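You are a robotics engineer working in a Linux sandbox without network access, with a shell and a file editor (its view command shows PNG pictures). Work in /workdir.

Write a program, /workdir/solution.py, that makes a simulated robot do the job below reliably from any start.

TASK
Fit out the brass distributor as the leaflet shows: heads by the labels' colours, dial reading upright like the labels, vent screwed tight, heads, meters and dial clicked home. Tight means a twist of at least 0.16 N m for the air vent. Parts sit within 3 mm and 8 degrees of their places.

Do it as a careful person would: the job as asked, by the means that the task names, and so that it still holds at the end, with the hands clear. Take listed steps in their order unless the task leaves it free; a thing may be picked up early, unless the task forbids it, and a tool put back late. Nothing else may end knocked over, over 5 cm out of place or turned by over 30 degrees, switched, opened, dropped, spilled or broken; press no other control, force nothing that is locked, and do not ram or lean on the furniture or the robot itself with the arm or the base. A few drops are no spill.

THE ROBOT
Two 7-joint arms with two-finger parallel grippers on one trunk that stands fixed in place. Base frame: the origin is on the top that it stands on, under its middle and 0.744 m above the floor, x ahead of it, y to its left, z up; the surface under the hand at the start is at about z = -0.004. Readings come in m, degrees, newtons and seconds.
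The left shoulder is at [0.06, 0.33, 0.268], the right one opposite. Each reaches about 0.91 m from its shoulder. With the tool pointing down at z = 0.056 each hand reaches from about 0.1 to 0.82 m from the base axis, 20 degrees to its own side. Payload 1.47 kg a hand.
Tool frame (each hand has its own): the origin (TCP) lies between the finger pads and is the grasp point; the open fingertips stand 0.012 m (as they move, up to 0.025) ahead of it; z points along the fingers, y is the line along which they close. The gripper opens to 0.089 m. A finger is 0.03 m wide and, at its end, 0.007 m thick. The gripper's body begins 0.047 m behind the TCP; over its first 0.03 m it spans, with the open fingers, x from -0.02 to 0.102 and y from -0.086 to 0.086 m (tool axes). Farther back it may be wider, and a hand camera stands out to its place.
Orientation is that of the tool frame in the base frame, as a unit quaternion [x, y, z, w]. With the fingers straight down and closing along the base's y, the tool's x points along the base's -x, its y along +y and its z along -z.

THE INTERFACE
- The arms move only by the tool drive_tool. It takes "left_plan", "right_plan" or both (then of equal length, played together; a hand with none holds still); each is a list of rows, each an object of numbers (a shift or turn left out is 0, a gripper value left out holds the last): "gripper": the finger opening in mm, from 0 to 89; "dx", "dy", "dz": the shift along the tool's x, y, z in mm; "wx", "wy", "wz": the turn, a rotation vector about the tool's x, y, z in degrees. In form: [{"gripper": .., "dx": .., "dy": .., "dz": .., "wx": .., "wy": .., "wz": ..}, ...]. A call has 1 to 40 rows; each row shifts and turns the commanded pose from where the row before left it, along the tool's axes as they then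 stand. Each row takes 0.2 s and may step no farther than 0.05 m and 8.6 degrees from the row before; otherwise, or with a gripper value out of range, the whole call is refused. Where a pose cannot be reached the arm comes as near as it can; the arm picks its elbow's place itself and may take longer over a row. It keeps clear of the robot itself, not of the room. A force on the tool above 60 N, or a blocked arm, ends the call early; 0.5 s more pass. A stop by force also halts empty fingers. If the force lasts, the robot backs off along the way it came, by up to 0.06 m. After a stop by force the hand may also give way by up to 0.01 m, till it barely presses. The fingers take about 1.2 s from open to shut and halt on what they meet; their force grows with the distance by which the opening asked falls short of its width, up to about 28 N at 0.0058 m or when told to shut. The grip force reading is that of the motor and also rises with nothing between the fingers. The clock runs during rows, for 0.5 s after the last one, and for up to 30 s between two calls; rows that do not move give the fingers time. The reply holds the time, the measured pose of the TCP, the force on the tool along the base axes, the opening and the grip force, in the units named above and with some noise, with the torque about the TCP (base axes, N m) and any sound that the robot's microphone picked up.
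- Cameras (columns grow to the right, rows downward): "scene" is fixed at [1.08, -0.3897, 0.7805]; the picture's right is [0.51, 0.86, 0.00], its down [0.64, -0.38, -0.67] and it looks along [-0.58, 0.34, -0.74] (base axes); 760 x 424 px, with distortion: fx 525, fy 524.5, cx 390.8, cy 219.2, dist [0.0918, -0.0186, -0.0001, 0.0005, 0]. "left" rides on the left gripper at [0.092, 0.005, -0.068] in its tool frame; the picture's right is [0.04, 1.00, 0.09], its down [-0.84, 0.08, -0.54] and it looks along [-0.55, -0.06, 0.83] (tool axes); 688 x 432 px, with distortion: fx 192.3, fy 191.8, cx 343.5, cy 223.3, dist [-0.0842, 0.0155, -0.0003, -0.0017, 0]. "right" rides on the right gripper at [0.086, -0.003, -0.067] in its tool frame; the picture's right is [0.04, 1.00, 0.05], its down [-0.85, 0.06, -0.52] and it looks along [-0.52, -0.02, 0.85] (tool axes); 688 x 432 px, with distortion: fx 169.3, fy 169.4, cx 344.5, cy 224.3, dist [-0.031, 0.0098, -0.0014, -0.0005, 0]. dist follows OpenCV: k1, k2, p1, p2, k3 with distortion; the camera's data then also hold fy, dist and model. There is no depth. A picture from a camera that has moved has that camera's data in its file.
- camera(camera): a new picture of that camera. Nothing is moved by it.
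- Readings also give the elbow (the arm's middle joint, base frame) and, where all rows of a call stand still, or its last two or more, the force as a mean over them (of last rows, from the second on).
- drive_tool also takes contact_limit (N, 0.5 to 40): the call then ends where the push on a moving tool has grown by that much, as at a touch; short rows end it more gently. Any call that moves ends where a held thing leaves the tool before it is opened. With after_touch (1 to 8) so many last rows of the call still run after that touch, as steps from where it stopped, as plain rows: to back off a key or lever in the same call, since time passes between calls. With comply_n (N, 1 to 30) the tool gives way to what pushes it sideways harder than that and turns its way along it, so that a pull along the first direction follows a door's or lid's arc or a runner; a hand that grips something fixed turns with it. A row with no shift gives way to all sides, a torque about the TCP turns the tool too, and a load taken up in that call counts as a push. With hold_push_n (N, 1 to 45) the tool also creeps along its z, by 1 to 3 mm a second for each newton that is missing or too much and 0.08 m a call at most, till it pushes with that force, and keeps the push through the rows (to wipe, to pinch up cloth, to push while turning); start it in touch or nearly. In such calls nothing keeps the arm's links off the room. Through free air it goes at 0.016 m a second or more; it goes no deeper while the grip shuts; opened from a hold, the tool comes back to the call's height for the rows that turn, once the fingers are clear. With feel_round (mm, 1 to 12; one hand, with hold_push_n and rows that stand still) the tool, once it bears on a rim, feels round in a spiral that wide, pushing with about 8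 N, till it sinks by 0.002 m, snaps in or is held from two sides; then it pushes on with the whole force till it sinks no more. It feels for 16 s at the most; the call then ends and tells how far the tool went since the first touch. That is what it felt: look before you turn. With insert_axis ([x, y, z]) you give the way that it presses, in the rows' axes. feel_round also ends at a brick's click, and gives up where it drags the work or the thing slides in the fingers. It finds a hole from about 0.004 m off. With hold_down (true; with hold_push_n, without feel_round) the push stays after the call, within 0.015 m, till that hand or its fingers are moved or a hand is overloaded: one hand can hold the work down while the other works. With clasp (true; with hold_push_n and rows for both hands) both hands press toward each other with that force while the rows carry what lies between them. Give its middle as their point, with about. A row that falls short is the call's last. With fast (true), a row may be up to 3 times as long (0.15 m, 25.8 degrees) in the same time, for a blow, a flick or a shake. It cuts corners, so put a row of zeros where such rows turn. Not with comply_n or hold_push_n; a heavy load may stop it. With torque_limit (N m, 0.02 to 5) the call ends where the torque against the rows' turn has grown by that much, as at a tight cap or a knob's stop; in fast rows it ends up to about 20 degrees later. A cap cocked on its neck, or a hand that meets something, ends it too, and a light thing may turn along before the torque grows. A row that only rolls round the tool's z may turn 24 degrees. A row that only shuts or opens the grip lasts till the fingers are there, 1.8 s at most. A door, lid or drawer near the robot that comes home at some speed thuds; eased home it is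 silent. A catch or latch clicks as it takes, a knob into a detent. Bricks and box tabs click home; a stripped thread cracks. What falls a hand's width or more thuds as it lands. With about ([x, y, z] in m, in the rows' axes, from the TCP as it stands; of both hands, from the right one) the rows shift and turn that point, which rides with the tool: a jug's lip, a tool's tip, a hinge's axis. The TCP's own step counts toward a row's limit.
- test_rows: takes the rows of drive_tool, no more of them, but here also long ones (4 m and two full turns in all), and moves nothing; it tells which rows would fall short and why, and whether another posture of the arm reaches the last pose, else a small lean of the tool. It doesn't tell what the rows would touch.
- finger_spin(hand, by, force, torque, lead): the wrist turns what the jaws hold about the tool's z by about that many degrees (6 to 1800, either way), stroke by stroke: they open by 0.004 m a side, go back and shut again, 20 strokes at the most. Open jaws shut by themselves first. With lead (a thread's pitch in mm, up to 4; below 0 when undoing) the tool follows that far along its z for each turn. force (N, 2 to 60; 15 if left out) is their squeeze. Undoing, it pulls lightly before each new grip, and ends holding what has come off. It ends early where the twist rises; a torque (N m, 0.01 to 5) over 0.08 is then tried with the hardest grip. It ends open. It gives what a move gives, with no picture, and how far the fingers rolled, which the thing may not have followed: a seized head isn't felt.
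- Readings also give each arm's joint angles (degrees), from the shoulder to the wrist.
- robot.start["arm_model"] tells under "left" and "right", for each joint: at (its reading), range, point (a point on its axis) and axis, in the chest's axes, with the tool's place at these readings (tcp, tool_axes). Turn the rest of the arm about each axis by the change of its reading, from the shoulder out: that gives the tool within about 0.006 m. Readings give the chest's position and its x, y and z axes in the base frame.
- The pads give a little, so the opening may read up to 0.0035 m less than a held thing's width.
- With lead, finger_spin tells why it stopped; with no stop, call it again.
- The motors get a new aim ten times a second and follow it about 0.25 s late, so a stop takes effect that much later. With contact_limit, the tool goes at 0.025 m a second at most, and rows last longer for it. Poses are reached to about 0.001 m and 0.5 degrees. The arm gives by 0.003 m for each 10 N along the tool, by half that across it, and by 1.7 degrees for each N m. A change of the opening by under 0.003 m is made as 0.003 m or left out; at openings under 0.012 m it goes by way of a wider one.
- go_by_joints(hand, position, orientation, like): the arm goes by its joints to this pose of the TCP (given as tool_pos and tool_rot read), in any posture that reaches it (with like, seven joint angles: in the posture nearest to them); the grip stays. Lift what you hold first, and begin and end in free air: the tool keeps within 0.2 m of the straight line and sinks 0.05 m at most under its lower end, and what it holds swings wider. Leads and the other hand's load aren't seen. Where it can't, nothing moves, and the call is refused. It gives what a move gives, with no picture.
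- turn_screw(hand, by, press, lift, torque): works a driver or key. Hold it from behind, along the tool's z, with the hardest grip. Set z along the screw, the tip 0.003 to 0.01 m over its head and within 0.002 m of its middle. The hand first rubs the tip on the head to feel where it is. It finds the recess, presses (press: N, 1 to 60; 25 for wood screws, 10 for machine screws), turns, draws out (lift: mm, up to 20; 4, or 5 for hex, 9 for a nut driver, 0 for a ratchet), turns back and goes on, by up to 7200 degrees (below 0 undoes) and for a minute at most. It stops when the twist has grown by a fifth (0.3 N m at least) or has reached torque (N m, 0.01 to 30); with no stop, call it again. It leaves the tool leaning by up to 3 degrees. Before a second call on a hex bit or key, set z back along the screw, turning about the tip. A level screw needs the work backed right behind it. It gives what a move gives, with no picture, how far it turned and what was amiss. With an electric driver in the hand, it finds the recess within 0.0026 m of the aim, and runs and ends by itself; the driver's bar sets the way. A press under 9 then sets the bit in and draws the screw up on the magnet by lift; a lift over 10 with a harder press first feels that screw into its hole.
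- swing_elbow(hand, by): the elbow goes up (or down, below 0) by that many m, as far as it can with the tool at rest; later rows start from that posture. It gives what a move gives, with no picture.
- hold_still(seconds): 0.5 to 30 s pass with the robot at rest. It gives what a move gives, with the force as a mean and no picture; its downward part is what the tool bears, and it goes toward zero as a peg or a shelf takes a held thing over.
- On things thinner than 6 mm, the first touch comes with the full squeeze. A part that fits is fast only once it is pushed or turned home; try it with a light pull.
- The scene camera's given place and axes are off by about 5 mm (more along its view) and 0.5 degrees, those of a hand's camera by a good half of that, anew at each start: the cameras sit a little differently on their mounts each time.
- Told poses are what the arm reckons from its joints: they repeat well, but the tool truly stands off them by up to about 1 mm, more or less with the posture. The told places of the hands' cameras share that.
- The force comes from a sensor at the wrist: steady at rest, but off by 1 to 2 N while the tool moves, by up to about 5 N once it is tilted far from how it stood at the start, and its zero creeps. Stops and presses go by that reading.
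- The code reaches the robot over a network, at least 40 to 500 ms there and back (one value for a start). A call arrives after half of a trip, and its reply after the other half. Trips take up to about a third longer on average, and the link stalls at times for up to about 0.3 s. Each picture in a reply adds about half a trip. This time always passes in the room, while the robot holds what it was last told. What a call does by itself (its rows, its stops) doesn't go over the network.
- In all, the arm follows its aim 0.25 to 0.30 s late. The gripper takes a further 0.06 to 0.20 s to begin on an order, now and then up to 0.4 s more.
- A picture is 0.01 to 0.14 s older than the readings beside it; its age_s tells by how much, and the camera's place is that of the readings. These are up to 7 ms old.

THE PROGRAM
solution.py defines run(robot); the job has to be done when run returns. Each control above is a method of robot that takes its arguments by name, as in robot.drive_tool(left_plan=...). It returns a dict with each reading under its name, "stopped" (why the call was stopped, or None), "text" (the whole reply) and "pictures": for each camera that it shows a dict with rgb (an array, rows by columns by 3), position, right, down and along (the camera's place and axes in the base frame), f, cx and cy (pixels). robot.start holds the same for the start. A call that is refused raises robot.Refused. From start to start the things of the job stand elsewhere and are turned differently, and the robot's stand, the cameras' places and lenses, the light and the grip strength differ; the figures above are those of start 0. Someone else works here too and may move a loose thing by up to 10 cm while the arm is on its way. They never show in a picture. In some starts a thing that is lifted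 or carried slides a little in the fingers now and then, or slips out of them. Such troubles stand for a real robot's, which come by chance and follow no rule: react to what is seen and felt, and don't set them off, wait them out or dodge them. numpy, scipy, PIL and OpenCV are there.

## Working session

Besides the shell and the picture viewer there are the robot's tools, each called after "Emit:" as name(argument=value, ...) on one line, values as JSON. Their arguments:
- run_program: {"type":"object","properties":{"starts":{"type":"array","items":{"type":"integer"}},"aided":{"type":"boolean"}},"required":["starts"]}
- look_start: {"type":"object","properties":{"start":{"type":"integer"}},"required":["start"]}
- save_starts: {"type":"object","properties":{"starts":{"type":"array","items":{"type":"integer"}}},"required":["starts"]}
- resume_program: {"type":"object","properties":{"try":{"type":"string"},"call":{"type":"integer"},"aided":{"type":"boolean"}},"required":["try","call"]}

Start 0 reads:
time_s: 0.0
left_tool_pos: [0.4618, 0.022, 0.3261]
left_tool_rot: [0.0, 1.0, 0.0, -0.001]
left_ft_force: [0.0, 0.0, 0.0]
left_torque: [0.0, 0.0, 0.0]
left_finger_gap: 0.0889
left_grasp_force: 0.1
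left_joint angles: [27.9, 5.5, 10.2, 94.4, -1.0, 80.3, -141.8]
left_elbow: [0.1259, 0.2849, 0.555]
right_tool_pos: [0.3698, -0.2773, 0.316]
right_tool_rot: [-0.001, 1.0, 0.0, 0.0]
right_ft_force: [0.0, 0.0, 0.0]
right_torque: [0.0, 0.0, 0.0]
right_finger_gap: 0.0889
right_grasp_force: 0.1
right_joint angles: [61.2, -43.0, -35.8, 130.7, -23.6, 86.8, -145.3]
right_elbow: [0.0058, -0.4932, 0.5111]
chest position: [0.0001, 0.0, 0.2679]
chest axes: [[1.0, 0.0003, 0.0], [-0.0003, 1.0, 0.0], [0.0, 0.0, 1.0]]
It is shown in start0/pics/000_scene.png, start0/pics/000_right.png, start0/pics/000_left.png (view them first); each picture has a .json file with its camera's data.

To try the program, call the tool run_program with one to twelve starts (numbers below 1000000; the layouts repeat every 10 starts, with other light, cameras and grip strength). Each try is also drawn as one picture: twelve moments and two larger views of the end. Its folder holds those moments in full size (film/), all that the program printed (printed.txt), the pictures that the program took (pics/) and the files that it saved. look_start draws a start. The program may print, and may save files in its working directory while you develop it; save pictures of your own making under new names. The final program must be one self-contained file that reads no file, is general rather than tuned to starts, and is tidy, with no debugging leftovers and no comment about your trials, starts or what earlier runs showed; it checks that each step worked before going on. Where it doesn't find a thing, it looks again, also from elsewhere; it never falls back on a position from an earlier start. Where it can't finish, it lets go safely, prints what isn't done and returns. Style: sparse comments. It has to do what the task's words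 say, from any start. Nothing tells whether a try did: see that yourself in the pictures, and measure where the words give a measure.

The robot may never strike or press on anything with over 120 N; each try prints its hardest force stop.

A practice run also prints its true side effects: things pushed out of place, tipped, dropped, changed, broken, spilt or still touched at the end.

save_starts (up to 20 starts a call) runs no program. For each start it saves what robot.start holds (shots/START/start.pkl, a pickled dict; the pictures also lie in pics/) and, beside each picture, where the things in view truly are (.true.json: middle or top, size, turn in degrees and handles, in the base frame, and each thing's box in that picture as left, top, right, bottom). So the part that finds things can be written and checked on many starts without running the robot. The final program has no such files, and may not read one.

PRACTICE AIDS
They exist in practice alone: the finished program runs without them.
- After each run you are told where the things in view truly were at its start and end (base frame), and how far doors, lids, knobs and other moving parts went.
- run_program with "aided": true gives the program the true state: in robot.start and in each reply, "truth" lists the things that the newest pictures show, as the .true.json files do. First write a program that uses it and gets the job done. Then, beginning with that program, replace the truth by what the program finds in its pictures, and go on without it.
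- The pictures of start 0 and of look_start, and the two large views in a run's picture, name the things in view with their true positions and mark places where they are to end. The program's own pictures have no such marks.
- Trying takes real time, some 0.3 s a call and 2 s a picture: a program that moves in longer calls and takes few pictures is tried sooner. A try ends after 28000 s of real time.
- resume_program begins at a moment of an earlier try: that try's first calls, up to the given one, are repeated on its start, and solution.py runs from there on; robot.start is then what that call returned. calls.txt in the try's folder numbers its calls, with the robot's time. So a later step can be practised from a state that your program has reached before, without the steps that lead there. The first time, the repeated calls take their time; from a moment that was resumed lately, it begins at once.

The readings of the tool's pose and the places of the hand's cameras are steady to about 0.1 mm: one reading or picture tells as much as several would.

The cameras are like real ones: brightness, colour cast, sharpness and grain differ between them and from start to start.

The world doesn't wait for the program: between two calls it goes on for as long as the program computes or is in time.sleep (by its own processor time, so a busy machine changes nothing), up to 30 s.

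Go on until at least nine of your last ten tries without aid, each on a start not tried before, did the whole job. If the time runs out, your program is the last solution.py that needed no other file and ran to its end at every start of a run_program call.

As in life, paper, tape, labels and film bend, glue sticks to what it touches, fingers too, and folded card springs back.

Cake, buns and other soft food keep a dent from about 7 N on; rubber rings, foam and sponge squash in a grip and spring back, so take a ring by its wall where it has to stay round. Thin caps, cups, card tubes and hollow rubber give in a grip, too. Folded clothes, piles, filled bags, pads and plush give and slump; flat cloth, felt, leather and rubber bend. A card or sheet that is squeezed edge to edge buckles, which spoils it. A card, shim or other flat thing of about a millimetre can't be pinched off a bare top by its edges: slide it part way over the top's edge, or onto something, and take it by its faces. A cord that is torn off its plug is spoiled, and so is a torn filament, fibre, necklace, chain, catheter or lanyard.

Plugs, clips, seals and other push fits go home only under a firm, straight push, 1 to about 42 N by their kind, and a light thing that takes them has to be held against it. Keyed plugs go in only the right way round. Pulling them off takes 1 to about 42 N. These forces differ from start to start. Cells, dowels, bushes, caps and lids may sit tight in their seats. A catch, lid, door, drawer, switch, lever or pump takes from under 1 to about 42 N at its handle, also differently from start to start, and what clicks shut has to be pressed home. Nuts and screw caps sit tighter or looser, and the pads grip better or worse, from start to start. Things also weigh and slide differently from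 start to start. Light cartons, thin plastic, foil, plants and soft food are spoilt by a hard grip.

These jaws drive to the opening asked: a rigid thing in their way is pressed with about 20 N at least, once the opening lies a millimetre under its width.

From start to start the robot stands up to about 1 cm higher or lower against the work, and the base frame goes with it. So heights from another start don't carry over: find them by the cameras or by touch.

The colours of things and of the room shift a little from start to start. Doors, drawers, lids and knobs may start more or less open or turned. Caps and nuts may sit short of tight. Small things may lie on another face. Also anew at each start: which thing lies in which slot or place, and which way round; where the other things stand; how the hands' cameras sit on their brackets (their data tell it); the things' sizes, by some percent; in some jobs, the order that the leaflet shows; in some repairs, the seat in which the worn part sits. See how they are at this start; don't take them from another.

```bash
cd /workdir; ls -laR . | head -50; cat start0/pics/*.json; nproc; free -g; python3 -c "import cv2, scipy, numpy; print(cv2.__version__, scipy.__version__, numpy.__version__)"
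```

```text
.:
total 16
drwxr-xr-x  4 agent agent 4096 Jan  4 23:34 .
drwxr-xr-x 22 root  root  4096 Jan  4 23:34 ..
drwxr-xr-x  2 agent agent 4096 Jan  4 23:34 pics
drwxr-xr-x  3 agent agent 4096 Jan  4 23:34 start0

./pics:
total 8
drwxr-xr-x 2 agent agent 4096 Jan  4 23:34 .
drwxr-xr-x 4 agent agent 4096 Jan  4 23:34 ..

./start0:
total 12
drwxr-xr-x 3 agent agent 4096 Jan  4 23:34 .
drwxr-xr-x 4 agent agent 4096 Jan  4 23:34 ..
drwxr-xr-x 2 agent agent 4096 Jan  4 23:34 pics

./start0/pics:
total 1332
drwxr-xr-x 2 agent agent   4096 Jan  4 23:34 .
drwxr-xr-x 3 agent agent   4096 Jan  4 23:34 ..
-rw-r--r-- 1 agent agent    279 Jan  1  1970 000_left.json
-rw-r--r-- 1 agent agent 395864 Jan  1  1970 000_left.png
-rw-r--r-- 1 agent agent    280 Jan  1  1970 000_right.json
-rw-r--r-- 1 agent agent 421109 Jan  1  1970 000_right.png
-rw-r--r-- 1 agent agent    272 Jan  1  1970 000_scene.json
-rw-r--r-- 1 agent agent 523783 Jan  1  1970 000_scene.png
{"position": [0.3688, 0.0269, 0.3947], "right": [-0.0379, 0.9951, -0.0914], "down": [0.8375, 0.0815, 0.5403], "along": [0.5451, -0.056, -0.8364], "f": 192.3, "cx": 343.5, "cy": 223.3, "fy": 191.8, "dist": [-0.0842, 0.0155, -0.0003, -0.0017, 0], "model": "radial", "age_s": 0.016}{"position": [0.2858, -0.2791, 0.3834], "right": [-0.0406, 0.9981, -0.0476], "down": [0.8545, 0.0593, 0.5161], "along": [0.5179, -0.0199, -0.8552], "f": 169.3, "cx": 344.5, "cy": 224.3, "fy": 169.4, "dist": [-0.031, 0.0098, -0.0014, -0.0005, 0], "model": "radial", "age_s": 0.032}{"position": [1.08, -0.3897, 0.7805], "right": [0.5109, 0.8596, 0.0], "down": [0.6361, -0.3781, -0.6726], "along": [-0.5782, 0.3437, -0.74], "f": 525.0, "cx": 390.8, "cy": 219.2, "fy": 524.5, "dist": [0.0918, -0.0186, -0.0001, 0.0005, 0], "model": "radial", "age_s": 0.05}2
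               total        used        free      shared  buff/cache   available
Mem:               3           0           3           0           0           3
Swap:              0           0           0
4.12.0 1.16.1 2.3.5
```

View /workdir/start0/pics/000_scene.png

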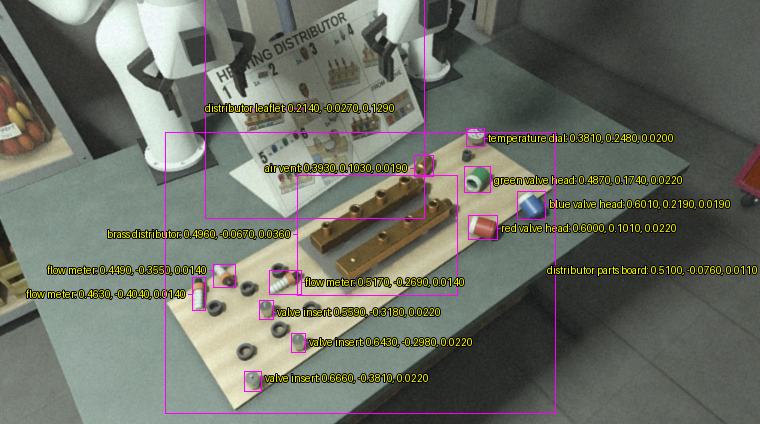

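View /workdir/start0/pics/000_right.png

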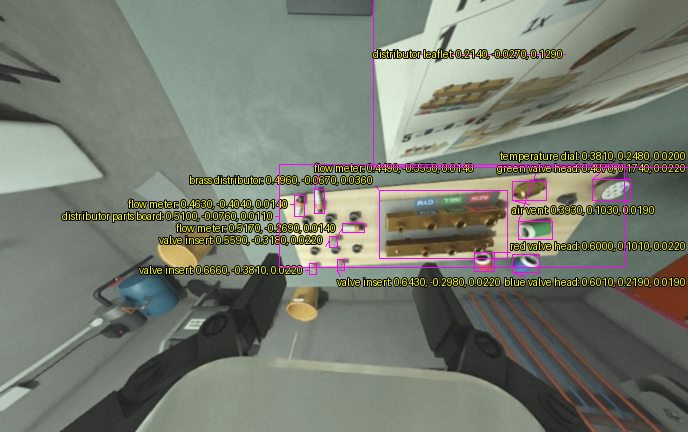

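View /workdir/start0/pics/000_left.png

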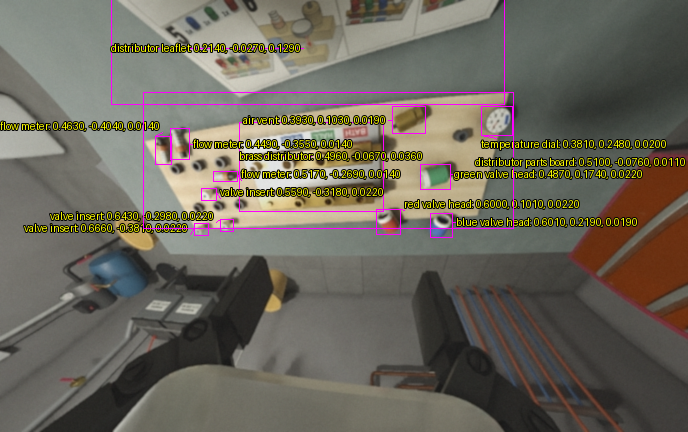

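Emit:
save_starts(starts=[0,1,2,3,4,5,6,7,8,9,10,11,12,13,14,15,16,17,18,19])

```text
shots/0: start.pkl, pics/000_scene.true.json, pics/000_right.true.json, pics/000_left.true.json
shots/1: start.pkl, pics/000_scene.true.json, pics/000_right.true.json, pics/000_left.true.json
shots/2: start.pkl, pics/000_scene.true.json, pics/000_right.true.json, pics/000_left.true.json
shots/3: start.pkl, pics/000_scene.true.json, pics/000_right.true.json, pics/000_left.true.json
shots/4: start.pkl, pics/000_scene.true.json, pics/000_right.true.json, pics/000_left.true.json
shots/5: start.pkl, pics/000_scene.true.json, pics/000_right.true.json, pics/000_left.true.json
shots/6: start.pkl, pics/000_scene.true.json, pics/000_right.true.json, pics/000_left.true.json
shots/7: start.pkl, pics/000_scene.true.json, pics/000_right.true.json, pics/000_left.true.json
shots/8: start.pkl, pics/000_scene.true.json, pics/000_right.true.json, pics/000_left.true.json
shots/9: start.pkl, pics/000_scene.true.json, pics/000_right.true.json, pics/000_left.true.json
shots/10: start.pkl, pics/000_scene.true.json, pics/000_right.true.json, pics/000_left.true.json
start 11: the simulator could not run this start; take another
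shots/12: start.pkl, pics/000_scene.true.json, pics/000_right.true.json, pics/000_left.true.json
shots/13: start.pkl, pics/000_scene.true.json, pics/000_right.true.json, pics/000_left.true.json
shots/14: start.pkl, pics/000_scene.true.json, pics/000_right.true.json, pics/000_left.true.json
shots/15: start.pkl, pics/000_scene.true.json, pics/000_right.true.json, pics/000_left.true.json
shots/16: start.pkl, pics/000_scene.true.json, pics/000_right.true.json, pics/000_left.true.json
shots/17: start.pkl, pics/000_scene.true.json, pics/000_right.true.json, pics/000_left.true.json
shots/18: start.pkl, pics/000_scene.true.json, pics/000_right.true.json, pics/000_left.true.json
shots/19: start.pkl, pics/000_scene.true.json, pics/000_right.true.json, pics/000_left.true.json
```

```bash
cd /workdir; ls -R shots | head -30; cat shots/0/pics/*scene*.true.json
```

```text
shots:
0
1
10
12
13
14
15
16
17
18
19
2
3
4
5
6
7
8
9

shots/0:
pics
start.pkl

shots/0/pics:
000_left.json
000_left.png
000_left.true.json
000_right.json
{"time_s": 0.0, "things": [{"name": "brass distributor", "centre": [0.496, -0.067, 0.036], "size": [0.273, 0.153, 0.064], "yaw": -81.0, "tilt": 0, "foot_top_z": [0.005, 0.068], "box": [297, 175, 457, 295]}, {"name": "valve insert", "centre": [0.643, -0.298, 0.022], "size": [0.02, 0.02, 0.036], "yaw": -136.0, "tilt": 0, "foot_top_z": [0.005, 0.04], "box": [291, 333, 305, 352]}, {"name": "valve insert", "centre": [0.666, -0.381, 0.022], "size": [0.02, 0.02, 0.036], "yaw": 61.0, "tilt": 0, "foot_top_z": [0.005, 0.04], "box": [244, 371, 261, 391]}, {"name": "valve insert", "centre": [0.559, -0.318, 0.022], "size": [0.02, 0.02, 0.036], "yaw": 129.0, "tilt": 0, "foot_top_z": [0.005, 0.04], "box": [259, 300, 273, 319]}, {"name": "red valve head", "centre": [0.6, 0.101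, 0.022], "size": [0.036, 0.036, 0.046], "yaw": -46.0, "tilt": 92, "foot_top_z": [-0.001, 0.045], "box": [468, 215, 497, 239]}, {"name": "flow meter", "centre": [0.517, -0.269, 0.014], "size": [0.021, 0.021, 0.057], "yaw": -24.0, "tilt": 96, "foot_top_z": [-0.001, 0.029], "box": [269, 270, 301, 294]}, {"name": "green valve head", "centre": [0.487, 0.174, 0.022], "size": [0.036, 0.036, 0.046], "yaw": -158.0, "tilt": 90, "foot_top_z": [-0.003, 0.047], "box": [464, 166, 490, 192]}, {"name": "flow meter", "centre": [0.449, -0.355, 0.014], "size": [0.021, 0.021, 0.057], "yaw": -173.0, "tilt": 98, "foot_top_z": [0.0, 0.028], "box": [213, 264, 235, 287]}, {"name": "blue valve head", "centre": [0.601, 0.219, 0.019], "size": [0.036, 0.036, 0.046], "yaw": 9.0, "tilt": 108, "foot_top_z": [-0.006, 0.043], "box": [517, 191, 545, 219]}, {"name": "flow meter", "centre": [0.463, -0.404, 0.014], "size": [0.021, 0.021, 0.057], "yaw": 44.0, "tilt": 96, "foot_top_z": [-0.001, 0.029], "box": [192, 277, 205, 310]}, {"name": "air vent", "centre": [0.393, 0.103, 0.019], "size": [0.03, 0.03, 0.051], "yaw": 30.0, "tilt": 90, "foot_top_z": [0.002, 0.037], "box": [414, 155, 433, 176]}, {"name": "temperature dial", "centre": [0.381, 0.248, 0.02], "size": [0.039, 0.039, 0.032], "yaw": -167.0, "tilt": 0, "foot_top_z": [0.005, 0.036], "box": [466, 128, 484, 146]}, {"name": "distributor parts board", "centre": [0.51, -0.076, 0.011], "size": [0.731, 0.24, 0.029], "yaw": 98.0, "tilt": 0, "foot_top_z": [-0.004, 0.025], "box": [165, 132, 555, 413]}, {"name": "distributor leaflet", "centre": [0.214, -0.027, 0.129], "size": [0.42, 0.193, 0.265], "yaw": 106.0, "tilt": 0, "foot_top_z": [-0.004, 0.261], "box": [205, -3, 424, 218]}]}
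```

```bash
cd /workdir; python3 -c "
import pickle
d=pickle.load(open('shots/0/start.pkl','rb'))
for k,v in d.items():
    if k=='pictures':
        for c,p in v.items(): print(c,{a:(b if a!='rgb' else b.shape) for a,b in p.items()})
    else: print(k,v)
"
python3 -c "
import json,glob
for s in range(20):
    try: t=json.load(open(f'shots/{s}/pics/000_scene.true.json'))
    except: continue
    print(s)
    for x in t['things']: print('  ',x['name'],x['centre'],x['size'],x['yaw'],x['tilt'],x['foot_top_z'],{k:v for k,v in x.items() if k not in ('name','centre','size','yaw','tilt','foot_top_z','box')})
" | head -170
mkdir -p v; python3 -c "
import cv2
a=cv2.imread('shots/0/pics/000_scene.png')
cv2.imwrite('v/a.png',cv2.resize(a[0:424,150:600],None,fx=3,fy=3,interpolation=cv2.INTER_CUBIC))
"
```

```text
stopped None
text time_s: 0.0
left_tool_pos: [0.4618, 0.022, 0.3261]
left_tool_rot: [0.0, 1.0, 0.0, -0.001]
left_ft_force: [0.0, 0.0, 0.0]
left_torque: [0.0, 0.0, 0.0]
left_finger_gap: 0.0889
left_grasp_force: 0.1
left_joint angles: [27.9, 5.5, 10.2, 94.4, -1.0, 80.3, -141.8]
left_elbow: [0.1259, 0.2849, 0.555]
right_tool_pos: [0.3698, -0.2773, 0.316]
right_tool_rot: [-0.001, 1.0, 0.0, 0.0]
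right_ft_force: [0.0, 0.0, 0.0]
right_torque: [0.0, 0.0, 0.0]
right_finger_gap: 0.0889
right_grasp_force: 0.1
right_joint angles: [61.2, -43.0, -35.8, 130.7, -23.6, 86.8, -145.3]
right_elbow: [0.0058, -0.4932, 0.5111]
chest position: [0.0001, 0.0, 0.2679]
chest axes: [[1.0, 0.0003, 0.0], [-0.0003, 1.0, 0.0], [0.0, 0.0, 1.0]]
time_s 0.0
left_tool_pos [0.4618, 0.022, 0.3261]
left_tool_rot [0.0, 1.0, 0.0, -0.001]
left_ft_force [0.0, 0.0, 0.0]
left_torque [0.0, 0.0, 0.0]
left_finger_gap 0.0889
left_grasp_force 0.1
left_joint angles [27.9, 5.5, 10.2, 94.4, -1.0, 80.3, -141.8]
left_elbow [0.1259, 0.2849, 0.555]
right_tool_pos [0.3698, -0.2773, 0.316]
right_tool_rot [-0.001, 1.0, 0.0, 0.0]
right_ft_force [0.0, 0.0, 0.0]
right_torque [0.0, 0.0, 0.0]
right_finger_gap 0.0889
right_grasp_force 0.1
right_joint angles [61.2, -43.0, -35.8, 130.7, -23.6, 86.8, -145.3]
right_elbow [0.0058, -0.4932, 0.5111]
chest position [0.0001, 0.0, 0.2679]
chest axes [[1.0, 0.0003, 0.0], [-0.0003, 1.0, 0.0], [0.0, 0.0, 1.0]]
scene {'position': array([ 1.08  , -0.3897,  0.7805]), 'right': array([0.5109, 0.8596, 0.    ]), 'down': array([ 0.6361, -0.3781, -0.6726]), 'along': array([-0.5782,  0.3437, -0.74  ]), 'f': 525.0, 'cx': 390.8, 'cy': 219.2, 'fy': 524.5, 'dist': array([ 0.0918, -0.0186, -0.0001,  0.0005,  0.    ]), 'model': 'radial', 'age_s': 0.05, 'rgb': (424, 760, 3)}
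right {'position': array([ 0.2858, -0.2791,  0.3834]), 'right': array([-0.0406,  0.9981, -0.0476]), 'down': array([0.8545, 0.0593, 0.5161]), 'along': array([ 0.5179, -0.0199, -0.8552]), 'f': 169.3, 'cx': 344.5, 'cy': 224.3, 'fy': 169.4, 'dist': array([-0.031 ,  0.0098, -0.0014, -0.0005,  0.    ]), 'model': 'radial', 'age_s': 0.032, 'rgb': (432, 688, 3)}
left {'position': array([0.3688, 0.0269, 0.3947]), 'right': array([-0.0379,  0.9951, -0.0914]), 'down': array([0.8375, 0.0815, 0.5403]), 'along': array([ 0.5451, -0.056 , -0.8364]), 'f': 192.3, 'cx': 343.5, 'cy': 223.3, 'fy': 191.8, 'dist': array([-0.0842,  0.0155, -0.0003, -0.0017,  0.    ]), 'model': 'radial', 'age_s': 0.016, 'rgb': (432, 688, 3)}
arm_model {'left': {'at': [27.85, 5.49, 10.22, 94.38, -0.96, 80.31, -141.82], 'range': [[-175.0, 175.0], [-116.0, 118.0], [-175.0, 175.0], [-3.0, 181.0], [-175.0, 175.0], [-95.0, 178.0], [-175.0, 175.0]], 'point': [[0.06, 0.33, 0.0], [0.06, 0.33, 0.0], [0.0848, 0.3169, 0.2917], [0.1259, 0.2846, 0.2867], [0.4024, 0.0689, 0.3049], [0.4024, 0.0689, 0.3049], [0.4619, 0.0219, 0.2078]], 'axis': [[0.0, 0.0, -1.0], [0.4672, 0.8842, 0.0], [-0.0846, 0.0447, -0.9954], [0.6159, 0.7876, -0.017], [-0.7745, 0.6093, 0.1699], [0.6182, 0.786, -0.0005], [0.0016, -0.0006, 1.0]], 'slides': [False, False, False, False, False, False, False], 'tcp': [0.4617, 0.022, 0.058], 'tool_axes': [[-1.0, 0.0002, 0.0016], [0.0002, 1.0, 0.0006], [-0.0016, 0.0006, -1.0]]}, 'right': {'at': [61.21, -43.04, -35.81, 130.65, -23.58, 86.78, -145.29], 'range': [[-175.0, 175.0], [-116.0, 118.0], [-175.0, 175.0], [-3.0, 181.0], [-175.0, 175.0], [-95.0, 178.0], [-175.0, 175.0]], 'point': [[0.06, -0.33, 0.0], [0.06, -0.33, 0.0], [-0.0363, -0.5053, 0.2142], [0.0056, -0.4928, 0.2432], [0.3073, -0.3207, 0.2949], [0.3073, -0.3207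, 0.2949], [0.3697, -0.2773, 0.1979]], 'axis': [[0.0, 0.0, 1.0], [-0.8764, 0.4816, 0.0], [-0.3287, -0.5982, 0.7309], [-0.5049, 0.7653, 0.3993], [0.8197, 0.5701, -0.0562], [-0.571, 0.821, 0.0], [0.0, -0.0001, -1.0]], 'slides': [False, False, False, False, False, False, False], 'tcp': [0.3697, -0.2773, 0.0481], 'tool_axes': [[-1.0, -0.0019, 0.0], [-0.0019, 1.0, -0.0001], [0.0, -0.0001, -1.0]]}}
0
   brass distributor [0.496, -0.067, 0.036] [0.273, 0.153, 0.064] -81.0 0 [0.005, 0.068] {}
   valve insert [0.643, -0.298, 0.022] [0.02, 0.02, 0.036] -136.0 0 [0.005, 0.04] {}
   valve insert [0.666, -0.381, 0.022] [0.02, 0.02, 0.036] 61.0 0 [0.005, 0.04] {}
   valve insert [0.559, -0.318, 0.022] [0.02, 0.02, 0.036] 129.0 0 [0.005, 0.04] {}
   red valve head [0.6, 0.101, 0.022] [0.036, 0.036, 0.046] -46.0 92 [-0.001, 0.045] {}
   flow meter [0.517, -0.269, 0.014] [0.021, 0.021, 0.057] -24.0 96 [-0.001, 0.029] {}
   green valve head [0.487, 0.174, 0.022] [0.036, 0.036, 0.046] -158.0 90 [-0.003, 0.047] {}
   flow meter [0.449, -0.355, 0.014] [0.021, 0.021, 0.057] -173.0 98 [0.0, 0.028] {}
   blue valve head [0.601, 0.219, 0.019] [0.036, 0.036, 0.046] 9.0 108 [-0.006, 0.043] {}
   flow meter [0.463, -0.404, 0.014] [0.021, 0.021, 0.057] 44.0 96 [-0.001, 0.029] {}
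   air vent [0.393, 0.103, 0.019] [0.03, 0.03, 0.051] 30.0 90 [0.002, 0.037] {}
   temperature dial [0.381, 0.248, 0.02] [0.039, 0.039, 0.032] -167.0 0 [0.005, 0.036] {}
   distributor parts board [0.51, -0.076, 0.011] [0.731, 0.24, 0.029] 98.0 0 [-0.004, 0.025] {}
   distributor leaflet [0.214, -0.027, 0.129] [0.42, 0.193, 0.265] 106.0 0 [-0.004, 0.261] {}
1
   brass distributor [0.505, 0.083, 0.04] [0.289, 0.162, 0.067] 88.0 0 [0.006, 0.074] {}
   valve insert [0.502, -0.228, 0.025] [0.021, 0.021, 0.038] 15.0 0 [0.006, 0.044] {}
   valve insert [0.567, -0.204, 0.025] [0.021, 0.021, 0.038] 126.0 0 [0.006, 0.044] {}
   valve insert [0.635, -0.183, 0.016] [0.021, 0.021, 0.038] 3.0 0 [-0.002, 0.035] {}
   red valve head [0.606, 0.303, 0.025] [0.038, 0.038, 0.049] -134.0 90 [0.001, 0.049] {}
   flow meter [0.462, -0.095, 0.017] [0.022, 0.022, 0.06] -27.0 96 [0.001, 0.033] {}
   green valve head [0.69, 0.394, 0.022] [0.038, 0.038, 0.049] 22.0 180 [-0.002, 0.046] {}
   flow meter [0.404, -0.133, 0.017] [0.022, 0.022, 0.06] -179.0 96 [0.001, 0.033] {}
   blue valve head [0.494, 0.576, 0.016] [0.038, 0.038, 0.049] 126.0 90 [-0.003, 0.035] {}
   flow meter [0.452, -0.266, 0.017] [0.022, 0.022, 0.06] 131.0 96 [-0.001, 0.035] {}
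   air vent [0.424, 0.279, 0.022] [0.032, 0.032, 0.054] 33.0 90 [0.003, 0.041] {}
   temperature dial [0.46, 0.43, 0.023] [0.042, 0.042, 0.034] 74.0 0 [0.006, 0.04] {}
   distributor parts board [0.503, 0.079, 0.013] [0.773, 0.254, 0.031] 88.0 0 [-0.002, 0.028] {}
   distributor leaflet [0.196, 0.017, 0.13] [0.42, 0.193, 0.265] 89.0 0 [-0.002, 0.263] {}
2
   brass distributor [0.471, 0.071, 0.037] [0.276, 0.155, 0.064] -178.0 1 [0.003, 0.071] {}
   valve insert [0.481, -0.184, 0.024] [0.02, 0.02, 0.036] -62.0 0 [0.006, 0.042] {}
   valve insert [0.472, -0.119, 0.024] [0.02, 0.02, 0.036] -94.0 0 [0.006, 0.042] {}
   valve insert [0.459, -0.243, 0.024] [0.02, 0.02, 0.036] -4.0 0 [0.006, 0.042] {}
   red valve head [0.623, 0.183, 0.021] [0.036, 0.036, 0.046] 0.0 72 [-0.003, 0.046] {}
   flow meter [0.38, -0.125, 0.016] [0.021, 0.021, 0.058] 10.0 96 [0.0, 0.031] {}
   green valve head [0.54, 0.347, 0.024] [0.036, 0.036, 0.046] 89.0 90 [0.0, 0.048] {}
   flow meter [0.421, -0.155, 0.037] [0.021, 0.021, 0.058] 87.0 0 [0.008, 0.066] {}
   blue valve head [0.694, 0.386, 0.015] [0.036, 0.036, 0.046] -8.0 90 [-0.006, 0.036] {}
   flow meter [0.411, -0.238, 0.016] [0.021, 0.021, 0.058] 107.0 96 [0.002, 0.03] {}
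   air vent [0.441, 0.266, 0.021] [0.03, 0.03, 0.051] -57.0 90 [0.003, 0.039] {}
   temperature dial [0.444, 0.39, 0.024] [0.04, 0.04, 0.032] 87.0 0 [0.008, 0.04] {}
   distributor parts board [0.486, 0.093, 0.012] [0.74, 0.243, 0.029] 87.0 0 [-0.003, 0.027] {}
   distributor leaflet [0.194, 0.049, 0.13] [0.42, 0.193, 0.265] 84.0 0 [-0.003, 0.263] {}
3
   brass distributor [0.503, -0.034, 0.033] [0.286, 0.16, 0.067] -171.0 0 [-0.001, 0.066] {}
   valve insert [0.621, -0.251, 0.0] [0.021, 0.021, 0.037] -96.0 82 [-0.017, 0.017] {}
   valve insert [0.422, -0.331, 0.018] [0.021, 0.021, 0.037] 70.0 0 [-0.001, 0.037] {}
   valve insert [0.425, -0.404, 0.009] [0.021, 0.021, 0.037] -180.0 0 [-0.01, 0.028] {}
   red valve head [0.651, 0.174, 0.018] [0.037, 0.037, 0.048] -27.0 90 [-0.003, 0.038] {}
   flow meter [0.44, -0.176, 0.009] [0.022, 0.022, 0.06] -33.0 96 [-0.007, 0.025] {}
   green valve head [0.579, 0.228, 0.018] [0.037, 0.037, 0.048] 39.0 90 [-0.003, 0.039] {}
   flow meter [0.387, -0.187, 0.009] [0.022, 0.022, 0.06] -51.0 96 [-0.007, 0.025] {}
   blue valve head [0.751, 0.244, 0.009] [0.037, 0.037, 0.048] -73.0 90 [-0.016, 0.035] {}
   flow meter [0.38, -0.267, 0.009] [0.022, 0.022, 0.06] -133.0 96 [-0.007, 0.025] {}
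   air vent [0.486, 0.172, 0.015] [0.031, 0.031, 0.053] 23.0 90 [-0.004, 0.033] {}
   temperature dial [0.513, 0.351, 0.016] [0.041, 0.041, 0.033] 82.0 0 [-0.001, 0.033] {}
   distributor parts board [0.501, 0.001, 0.006] [0.768, 0.252, 0.031] 81.0 0 [-0.01, 0.021] {}
   distributor leaflet [0.195, 0.045, 0.123] [0.42, 0.193, 0.265] 84.0 0 [-0.01, 0.256] {}
4
   brass distributor [0.497, 0.021, 0.041] [0.29, 0.162, 0.068] 118.0 0 [0.007, 0.075] {}
   valve insert [0.337, -0.351, 0.026] [0.021, 0.021, 0.038] 145.0 0 [0.007, 0.045] {}
   valve insert [0.369, -0.196, 0.026] [0.021, 0.021, 0.038] -2.0 0 [0.007, 0.045] {}
   valve insert [0.373, -0.327, 0.026] [0.021, 0.021, 0.038] -133.0 0 [0.007, 0.045] {}
   red valve head [0.659, 0.064, 0.026] [0.038, 0.038, 0.049] -122.0 90 [0.002, 0.05] {}
   flow meter [0.288, -0.15, 0.018] [0.022, 0.022, 0.061] -13.0 96 [0.002, 0.034] {}
   green valve head [0.709, 0.142, 0.026] [0.038, 0.038, 0.049] -93.0 90 [0.006, 0.047] {}
   flow meter [0.268, -0.219, 0.018] [0.022, 0.022, 0.061] -133.0 96 [0.002, 0.034] {}
   blue valve head [0.818, 0.114, 0.017] [0.038, 0.038, 0.049] 81.0 90 [-0.003, 0.038] {}
   flow meter [0.209, -0.224, 0.018] [0.022, 0.022, 0.061] 13.0 96 [0.003, 0.033] {}
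   air vent [0.567, 0.203, 0.034] [0.032, 0.032, 0.054] 52.0 0 [0.007, 0.061] {}
   temperature dial [0.664, 0.295, 0.024] [0.042, 0.042, 0.034] 138.0 0 [0.007, 0.041] {}
   distributor leaflet [0.254, 0.255, 0.131] [0.42, 0.193, 0.265] 57.0 0 [-0.001, 0.264] {}
   distributor parts board [0.479, -0.006, 0.014] [0.776, 0.255, 0.031] 52.0 0 [-0.001, 0.029] {}
5
   brass distributor [0.517, -0.116, 0.031] [0.277, 0.155, 0.065] 176.0 0 [-0.001, 0.064] {}
   valve insert [0.661, -0.314, 0.017] [0.02, 0.02, 0.036] -156.0 0 [-0.001, 0.035] {}
   valve insert [0.589, -0.413, 0.017] [0.02, 0.02, 0.036] 61.0 0 [-0.001, 0.035] {}
   valve insert [0.665, -0.482, 0.008] [0.02, 0.02, 0.036] 59.0 0 [-0.01, 0.026] {}
   red valve head [0.505, 0.081, 0.017] [0.036, 0.036, 0.047] -74.0 90 [-0.005, 0.039] {}
   flow meter [0.493, -0.266, 0.008] [0.021, 0.021, 0.058] 92.0 96 [-0.007, 0.024] {}
   green valve head [0.527, 0.212, 0.017] [0.036, 0.036, 0.047] 22.0 90 [-0.005, 0.039] {}
   flow meter [0.456, -0.312, 0.008] [0.021, 0.021, 0.058] 49.0 96 [-0.007, 0.024] {}
   blue valve head [0.633, 0.24, 0.013] [0.036, 0.036, 0.047] -13.0 180 [-0.01, 0.037] {}
   flow meter [0.547, -0.454, 0.008] [0.021, 0.021, 0.058] -64.0 96 [-0.007, 0.024] {}
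   air vent [0.408, 0.103, 0.014] [0.03, 0.03, 0.051] 54.0 90 [-0.004, 0.032] {}
   temperature dial [0.378, 0.221, 0.015] [0.04, 0.04, 0.032] -38.0 0 [-0.001, 0.031] {}
   distributor leaflet [0.222, -0.162, 0.123] [0.42, 0.193, 0.265] 103.0 0 [-0.01, 0.255] {}
   distributor parts board [0.516, -0.096, 0.005] [0.743, 0.244, 0.03] 100.0 0 [-0.01, 0.02] {}
6
   brass distributor [0.487, 0.04, 0.032] [0.276, 0.155, 0.064] -167.0 1 [-0.003, 0.066] {}
   valve insert [0.597, -0.312, 0.002] [0.02, 0.02, 0.036] -28.0 82 [-0.012, 0.016] {}
   valve insert [0.591, -0.226, 0.019] [0.02, 0.02, 0.036] -100.0 0 [0.001, 0.037] {}
   valve insert [0.633, -0.206, 0.019] [0.02, 0.02, 0.036] 90.0 0 [0.001, 0.037] {}
   red valve head [0.523, 0.2, 0.019] [0.036, 0.036, 0.046] 66.0 90 [-0.006, 0.044] {}
   flow meter [0.466, -0.101, 0.032] [0.021, 0.021, 0.058] 89.0 0 [0.003, 0.061] {}
   green valve head [0.543, 0.295, 0.019] [0.036, 0.036, 0.046] -35.0 90 [-0.005, 0.043] {}
   flow meter [0.455, -0.134, 0.011] [0.021, 0.021, 0.058] -28.0 96 [-0.005, 0.026] {}
   blue valve head [0.586, 0.418, 0.024] [0.036, 0.036, 0.046] 89.0 0 [0.001, 0.047] {}
   flow meter [0.429, -0.204, 0.011] [0.021, 0.021, 0.058] -75.0 96 [-0.003, 0.024] {}
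   air vent [0.425, 0.201, 0.016] [0.03, 0.03, 0.051] -54.0 90 [-0.002, 0.034] {}
   temperature dial [0.47, 0.288, 0.017] [0.04, 0.04, 0.032] -128.0 0 [0.001, 0.033] {}
   distributor parts board [0.522, 0.087, 0.007] [0.74, 0.243, 0.029] 89.0 0 [-0.008, 0.022] {}
   distributor leaflet [0.184, -0.015, 0.125] [0.42, 0.193, 0.265] 91.0 0 [-0.008, 0.258] {}
7
   brass distributor [0.473, 0.046, 0.033] [0.289, 0.162, 0.068] -179.0 1 [-0.003, 0.069] {}
   valve insert [0.67, -0.287, 0.02] [0.021, 0.021, 0.038] -36.0 0 [0.001, 0.039] {}
   valve insert [0.624, -0.235, 0.02] [0.021, 0.021, 0.038] -135.0 0 [0.001, 0.039] {}
   valve insert [0.632, -0.149, 0.02] [0.021, 0.021, 0.038] 176.0 0 [0.001, 0.039] {}
   red valve head [0.526, 0.188, 0.02] [0.038, 0.038, 0.049] -105.0 90 [-0.006, 0.045] {}
   flow meter [0.431, -0.123, 0.011] [0.022, 0.022, 0.061] 10.0 96 [-0.005, 0.027] {}
   green valve head [0.498, 0.331, 0.02] [0.038, 0.038, 0.049] 7.0 90 [0.0, 0.04] {}
   flow meter [0.454, -0.212, 0.011] [0.022, 0.022, 0.061] 11.0 96 [-0.005, 0.027] {}
   blue valve head [0.513, 0.43, 0.02] [0.038, 0.038, 0.049] -59.0 90 [-0.004, 0.044] {}
   flow meter [0.478, -0.278, 0.011] [0.022, 0.022, 0.061] 42.0 96 [-0.005, 0.027] {}
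   air vent [0.393, 0.266, 0.017] [0.032, 0.032, 0.054] 33.0 90 [-0.005, 0.039] {}
   temperature dial [0.369, 0.334, 0.018] [0.042, 0.042, 0.034] 175.0 0 [0.001, 0.035] {}
   distributor parts board [0.498, 0.071, 0.007] [0.776, 0.255, 0.031] 99.0 0 [-0.008, 0.023] {}
   distributor leaflet [0.17, -0.027, 0.125] [0.42, 0.193, 0.265] 105.0 0 [-0.008, 0.257] {}
8
   brass distributor [0.456, 0.094, 0.034] [0.274, 0.154, 0.064] 175.0 0 [0.001, 0.066] {}
   valve insert [0.572, -0.157, 0.019] [0.02, 0.02, 0.036] 167.0 0 [0.001, 0.037] {}
   valve insert [0.687, -0.199, 0.002] [0.02, 0.02, 0.036] -72.0 82 [-0.012, 0.017] {}
   valve insert [0.577, -0.044, 0.019] [0.02, 0.02, 0.036] -170.0 0 [0.001, 0.037] {}
   red valve head [0.557, 0.284, 0.011] [0.036, 0.036, 0.046] 20.0 90 [-0.014, 0.036] {}
   flow meter [0.429, -0.067, 0.011] [0.021, 0.021, 0.058] -3.0 96 [-0.003, 0.025] {}
   green valve head [0.438, 0.372, 0.025] [0.036, 0.036, 0.046] 104.0 0 [0.002, 0.048] {}
   flow meter [0.422, -0.113, 0.011] [0.021, 0.021, 0.058] 23.0 96 [-0.004, 0.026] {}
   blue valve head [0.486, 0.427, 0.019] [0.036, 0.036, 0.046] 111.0 88 [-0.004, 0.042] {}
   flow meter [0.501, -0.221, 0.011] [0.021, 0.021, 0.058] -7.0 96 [-0.004, 0.026] {}
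   air vent [0.331, 0.298, 0.016] [0.03, 0.03, 0.051] -26.0 90 [-0.001, 0.034] {}
   temperature dial [0.291, 0.374, 0.014] [0.04, 0.04, 0.032] 84.0 52 [-0.014, 0.042] {}
   distributor parts board [0.447, 0.102, 0.008] [0.736, 0.241, 0.029] 104.0 0 [-0.007, 0.022] {}
   distributor leaflet [0.196, 0.013, 0.126] [0.42, 0.193, 0.265] 103.0 0 [-0.007, 0.258] {}
9
   brass distributor [0.468, -0.122, 0.039] [0.283, 0.159, 0.066] 154.0 0 [0.006, 0.072] {}
   valve insert [0.617, -0.332, 0.024] [0.02, 0.02, 0.037] 177.0 0 [0.006, 0.043] {}
   valve insert [0.615, -0.381, 0.024] [0.02, 0.02, 0.037] 141.0 0 [0.006, 0.043] {}
   valve insert [0.509, -0.285, 0.024] [0.02, 0.02, 0.037] 63.0 0 [0.006, 0.043] {}
   red valve head [0.54, 0.079, 0.024] [0.037, 0.037, 0.048] -58.0 90 [0.0, 0.049] {}
   flow meter [0.42, -0.323, 0.016] [0.021, 0.021, 0.059] 69.0 96 [0.0, 0.032] {}
   green valve head [0.498, 0.153, 0.024] [0.037, 0.037, 0.048] 171.0 90 [0.0, 0.049] {}
   flow meter [0.416, -0.364, 0.016] [0.021, 0.021, 0.059] -68.0 96 [0.0, 0.032] {}
   blue valve head [0.624, 0.287, 0.016] [0.037, 0.037, 0.048] -71.0 90 [-0.003, 0.034] {}
   flow meter [0.438, -0.467, 0.016] [0.021, 0.021, 0.059] 171.0 96 [0.0, 0.032] {}
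   air vent [0.392, 0.115, 0.021] [0.031, 0.031, 0.053] -123.0 90 [0.0, 0.043] {}
   temperature dial [0.411, 0.246, 0.022] [0.041, 0.041, 0.033] -19.0 0 [0.006, 0.039] {}
   distributor leaflet [0.17, 0.001, 0.13] [0.42, 0.193, 0.265] 91.0 0 [-0.003, 0.262] {}
   distributor parts board [0.495, -0.105, 0.012] [0.759, 0.249, 0.03] 91.0 0 [-0.003, 0.027] {}
10
   brass distributor [0.496, -0.067, 0.036] [0.273, 0.153, 0.064] -81.0 0 [0.005, 0.068] {}
   valve insert [0.643, -0.298, 0.022] [0.02, 0.02, 0.036] -136.0 0 [0.005, 0.04] {}
   valve insert [0.666, -0.381, 0.022] [0.02, 0.02, 0.036] 61.0 0 [0.005, 0.04] {}
   valve insert [0.559, -0.318, 0.022] [0.02, 0.02, 0.036] 129.0 0 [0.005, 0.04] {}
   red valve head [0.6, 0.101, 0.022] [0.036, 0.036, 0.046] -46.0 92 [-0.001, 0.045] {}
   flow meter [0.517, -0.271, 0.014] [0.021, 0.021, 0.057] -24.0 96 [-0.001, 0.029] {}
   green valve head [0.494, 0.177, 0.022] [0.036, 0.036, 0.046] -158.0 90 [0.001, 0.044] {}
   flow meter [0.449, -0.355, 0.014] [0.021, 0.021, 0.057] -172.0 98 [0.0, 0.028] {}
   blue valve head [0.602, 0.223, 0.018] [0.036, 0.036, 0.046] 44.0 106 [-0.009, 0.045] {}
   flow meter [0.464, -0.404, 0.014] [0.021, 0.021, 0.057] 44.0 96 [-0.001, 0.029] {}
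   air vent [0.391, 0.101, 0.02] [0.03, 0.03, 0.051] 30.0 90 [0.004, 0.035] {}
   temperature dial [0.381, 0.248, 0.02] [0.039, 0.039, 0.032] -167.0 0 [0.005, 0.036] {}
   distributor leaflet [0.214, -0.027, 0.129] [0.42, 0.193, 0.265] 106.0 0 [-0.004, 0.261] {}
   distributor parts board [0.51, -0.076, 0.011] [0.731, 0.24, 0.029] 98.0 0 [-0.004, 0.025] {}
12
   brass distributor [0.471, 0.072, 0.037] [0.276, 0.155, 0.064] -178.0 1 [0.003, 0.071] {}
   valve insert [0.481, -0.184, 0.024] [0.02, 0.02, 0.036] -62.0 0 [0.006, 0.042] {}
   valve insert [0.472, -0.118, 0.024] [0.02, 0.02, 0.036] -94.0 0 [0.006, 0.042] {}
   valve insert [0.459, -0.243, 0.024] [0.02, 0.02, 0.036] -4.0 0 [0.006, 0.042] {}Exception ignored on flushing sys.stdout:
BrokenPipeError: [Errno 32] Broken pipe
```

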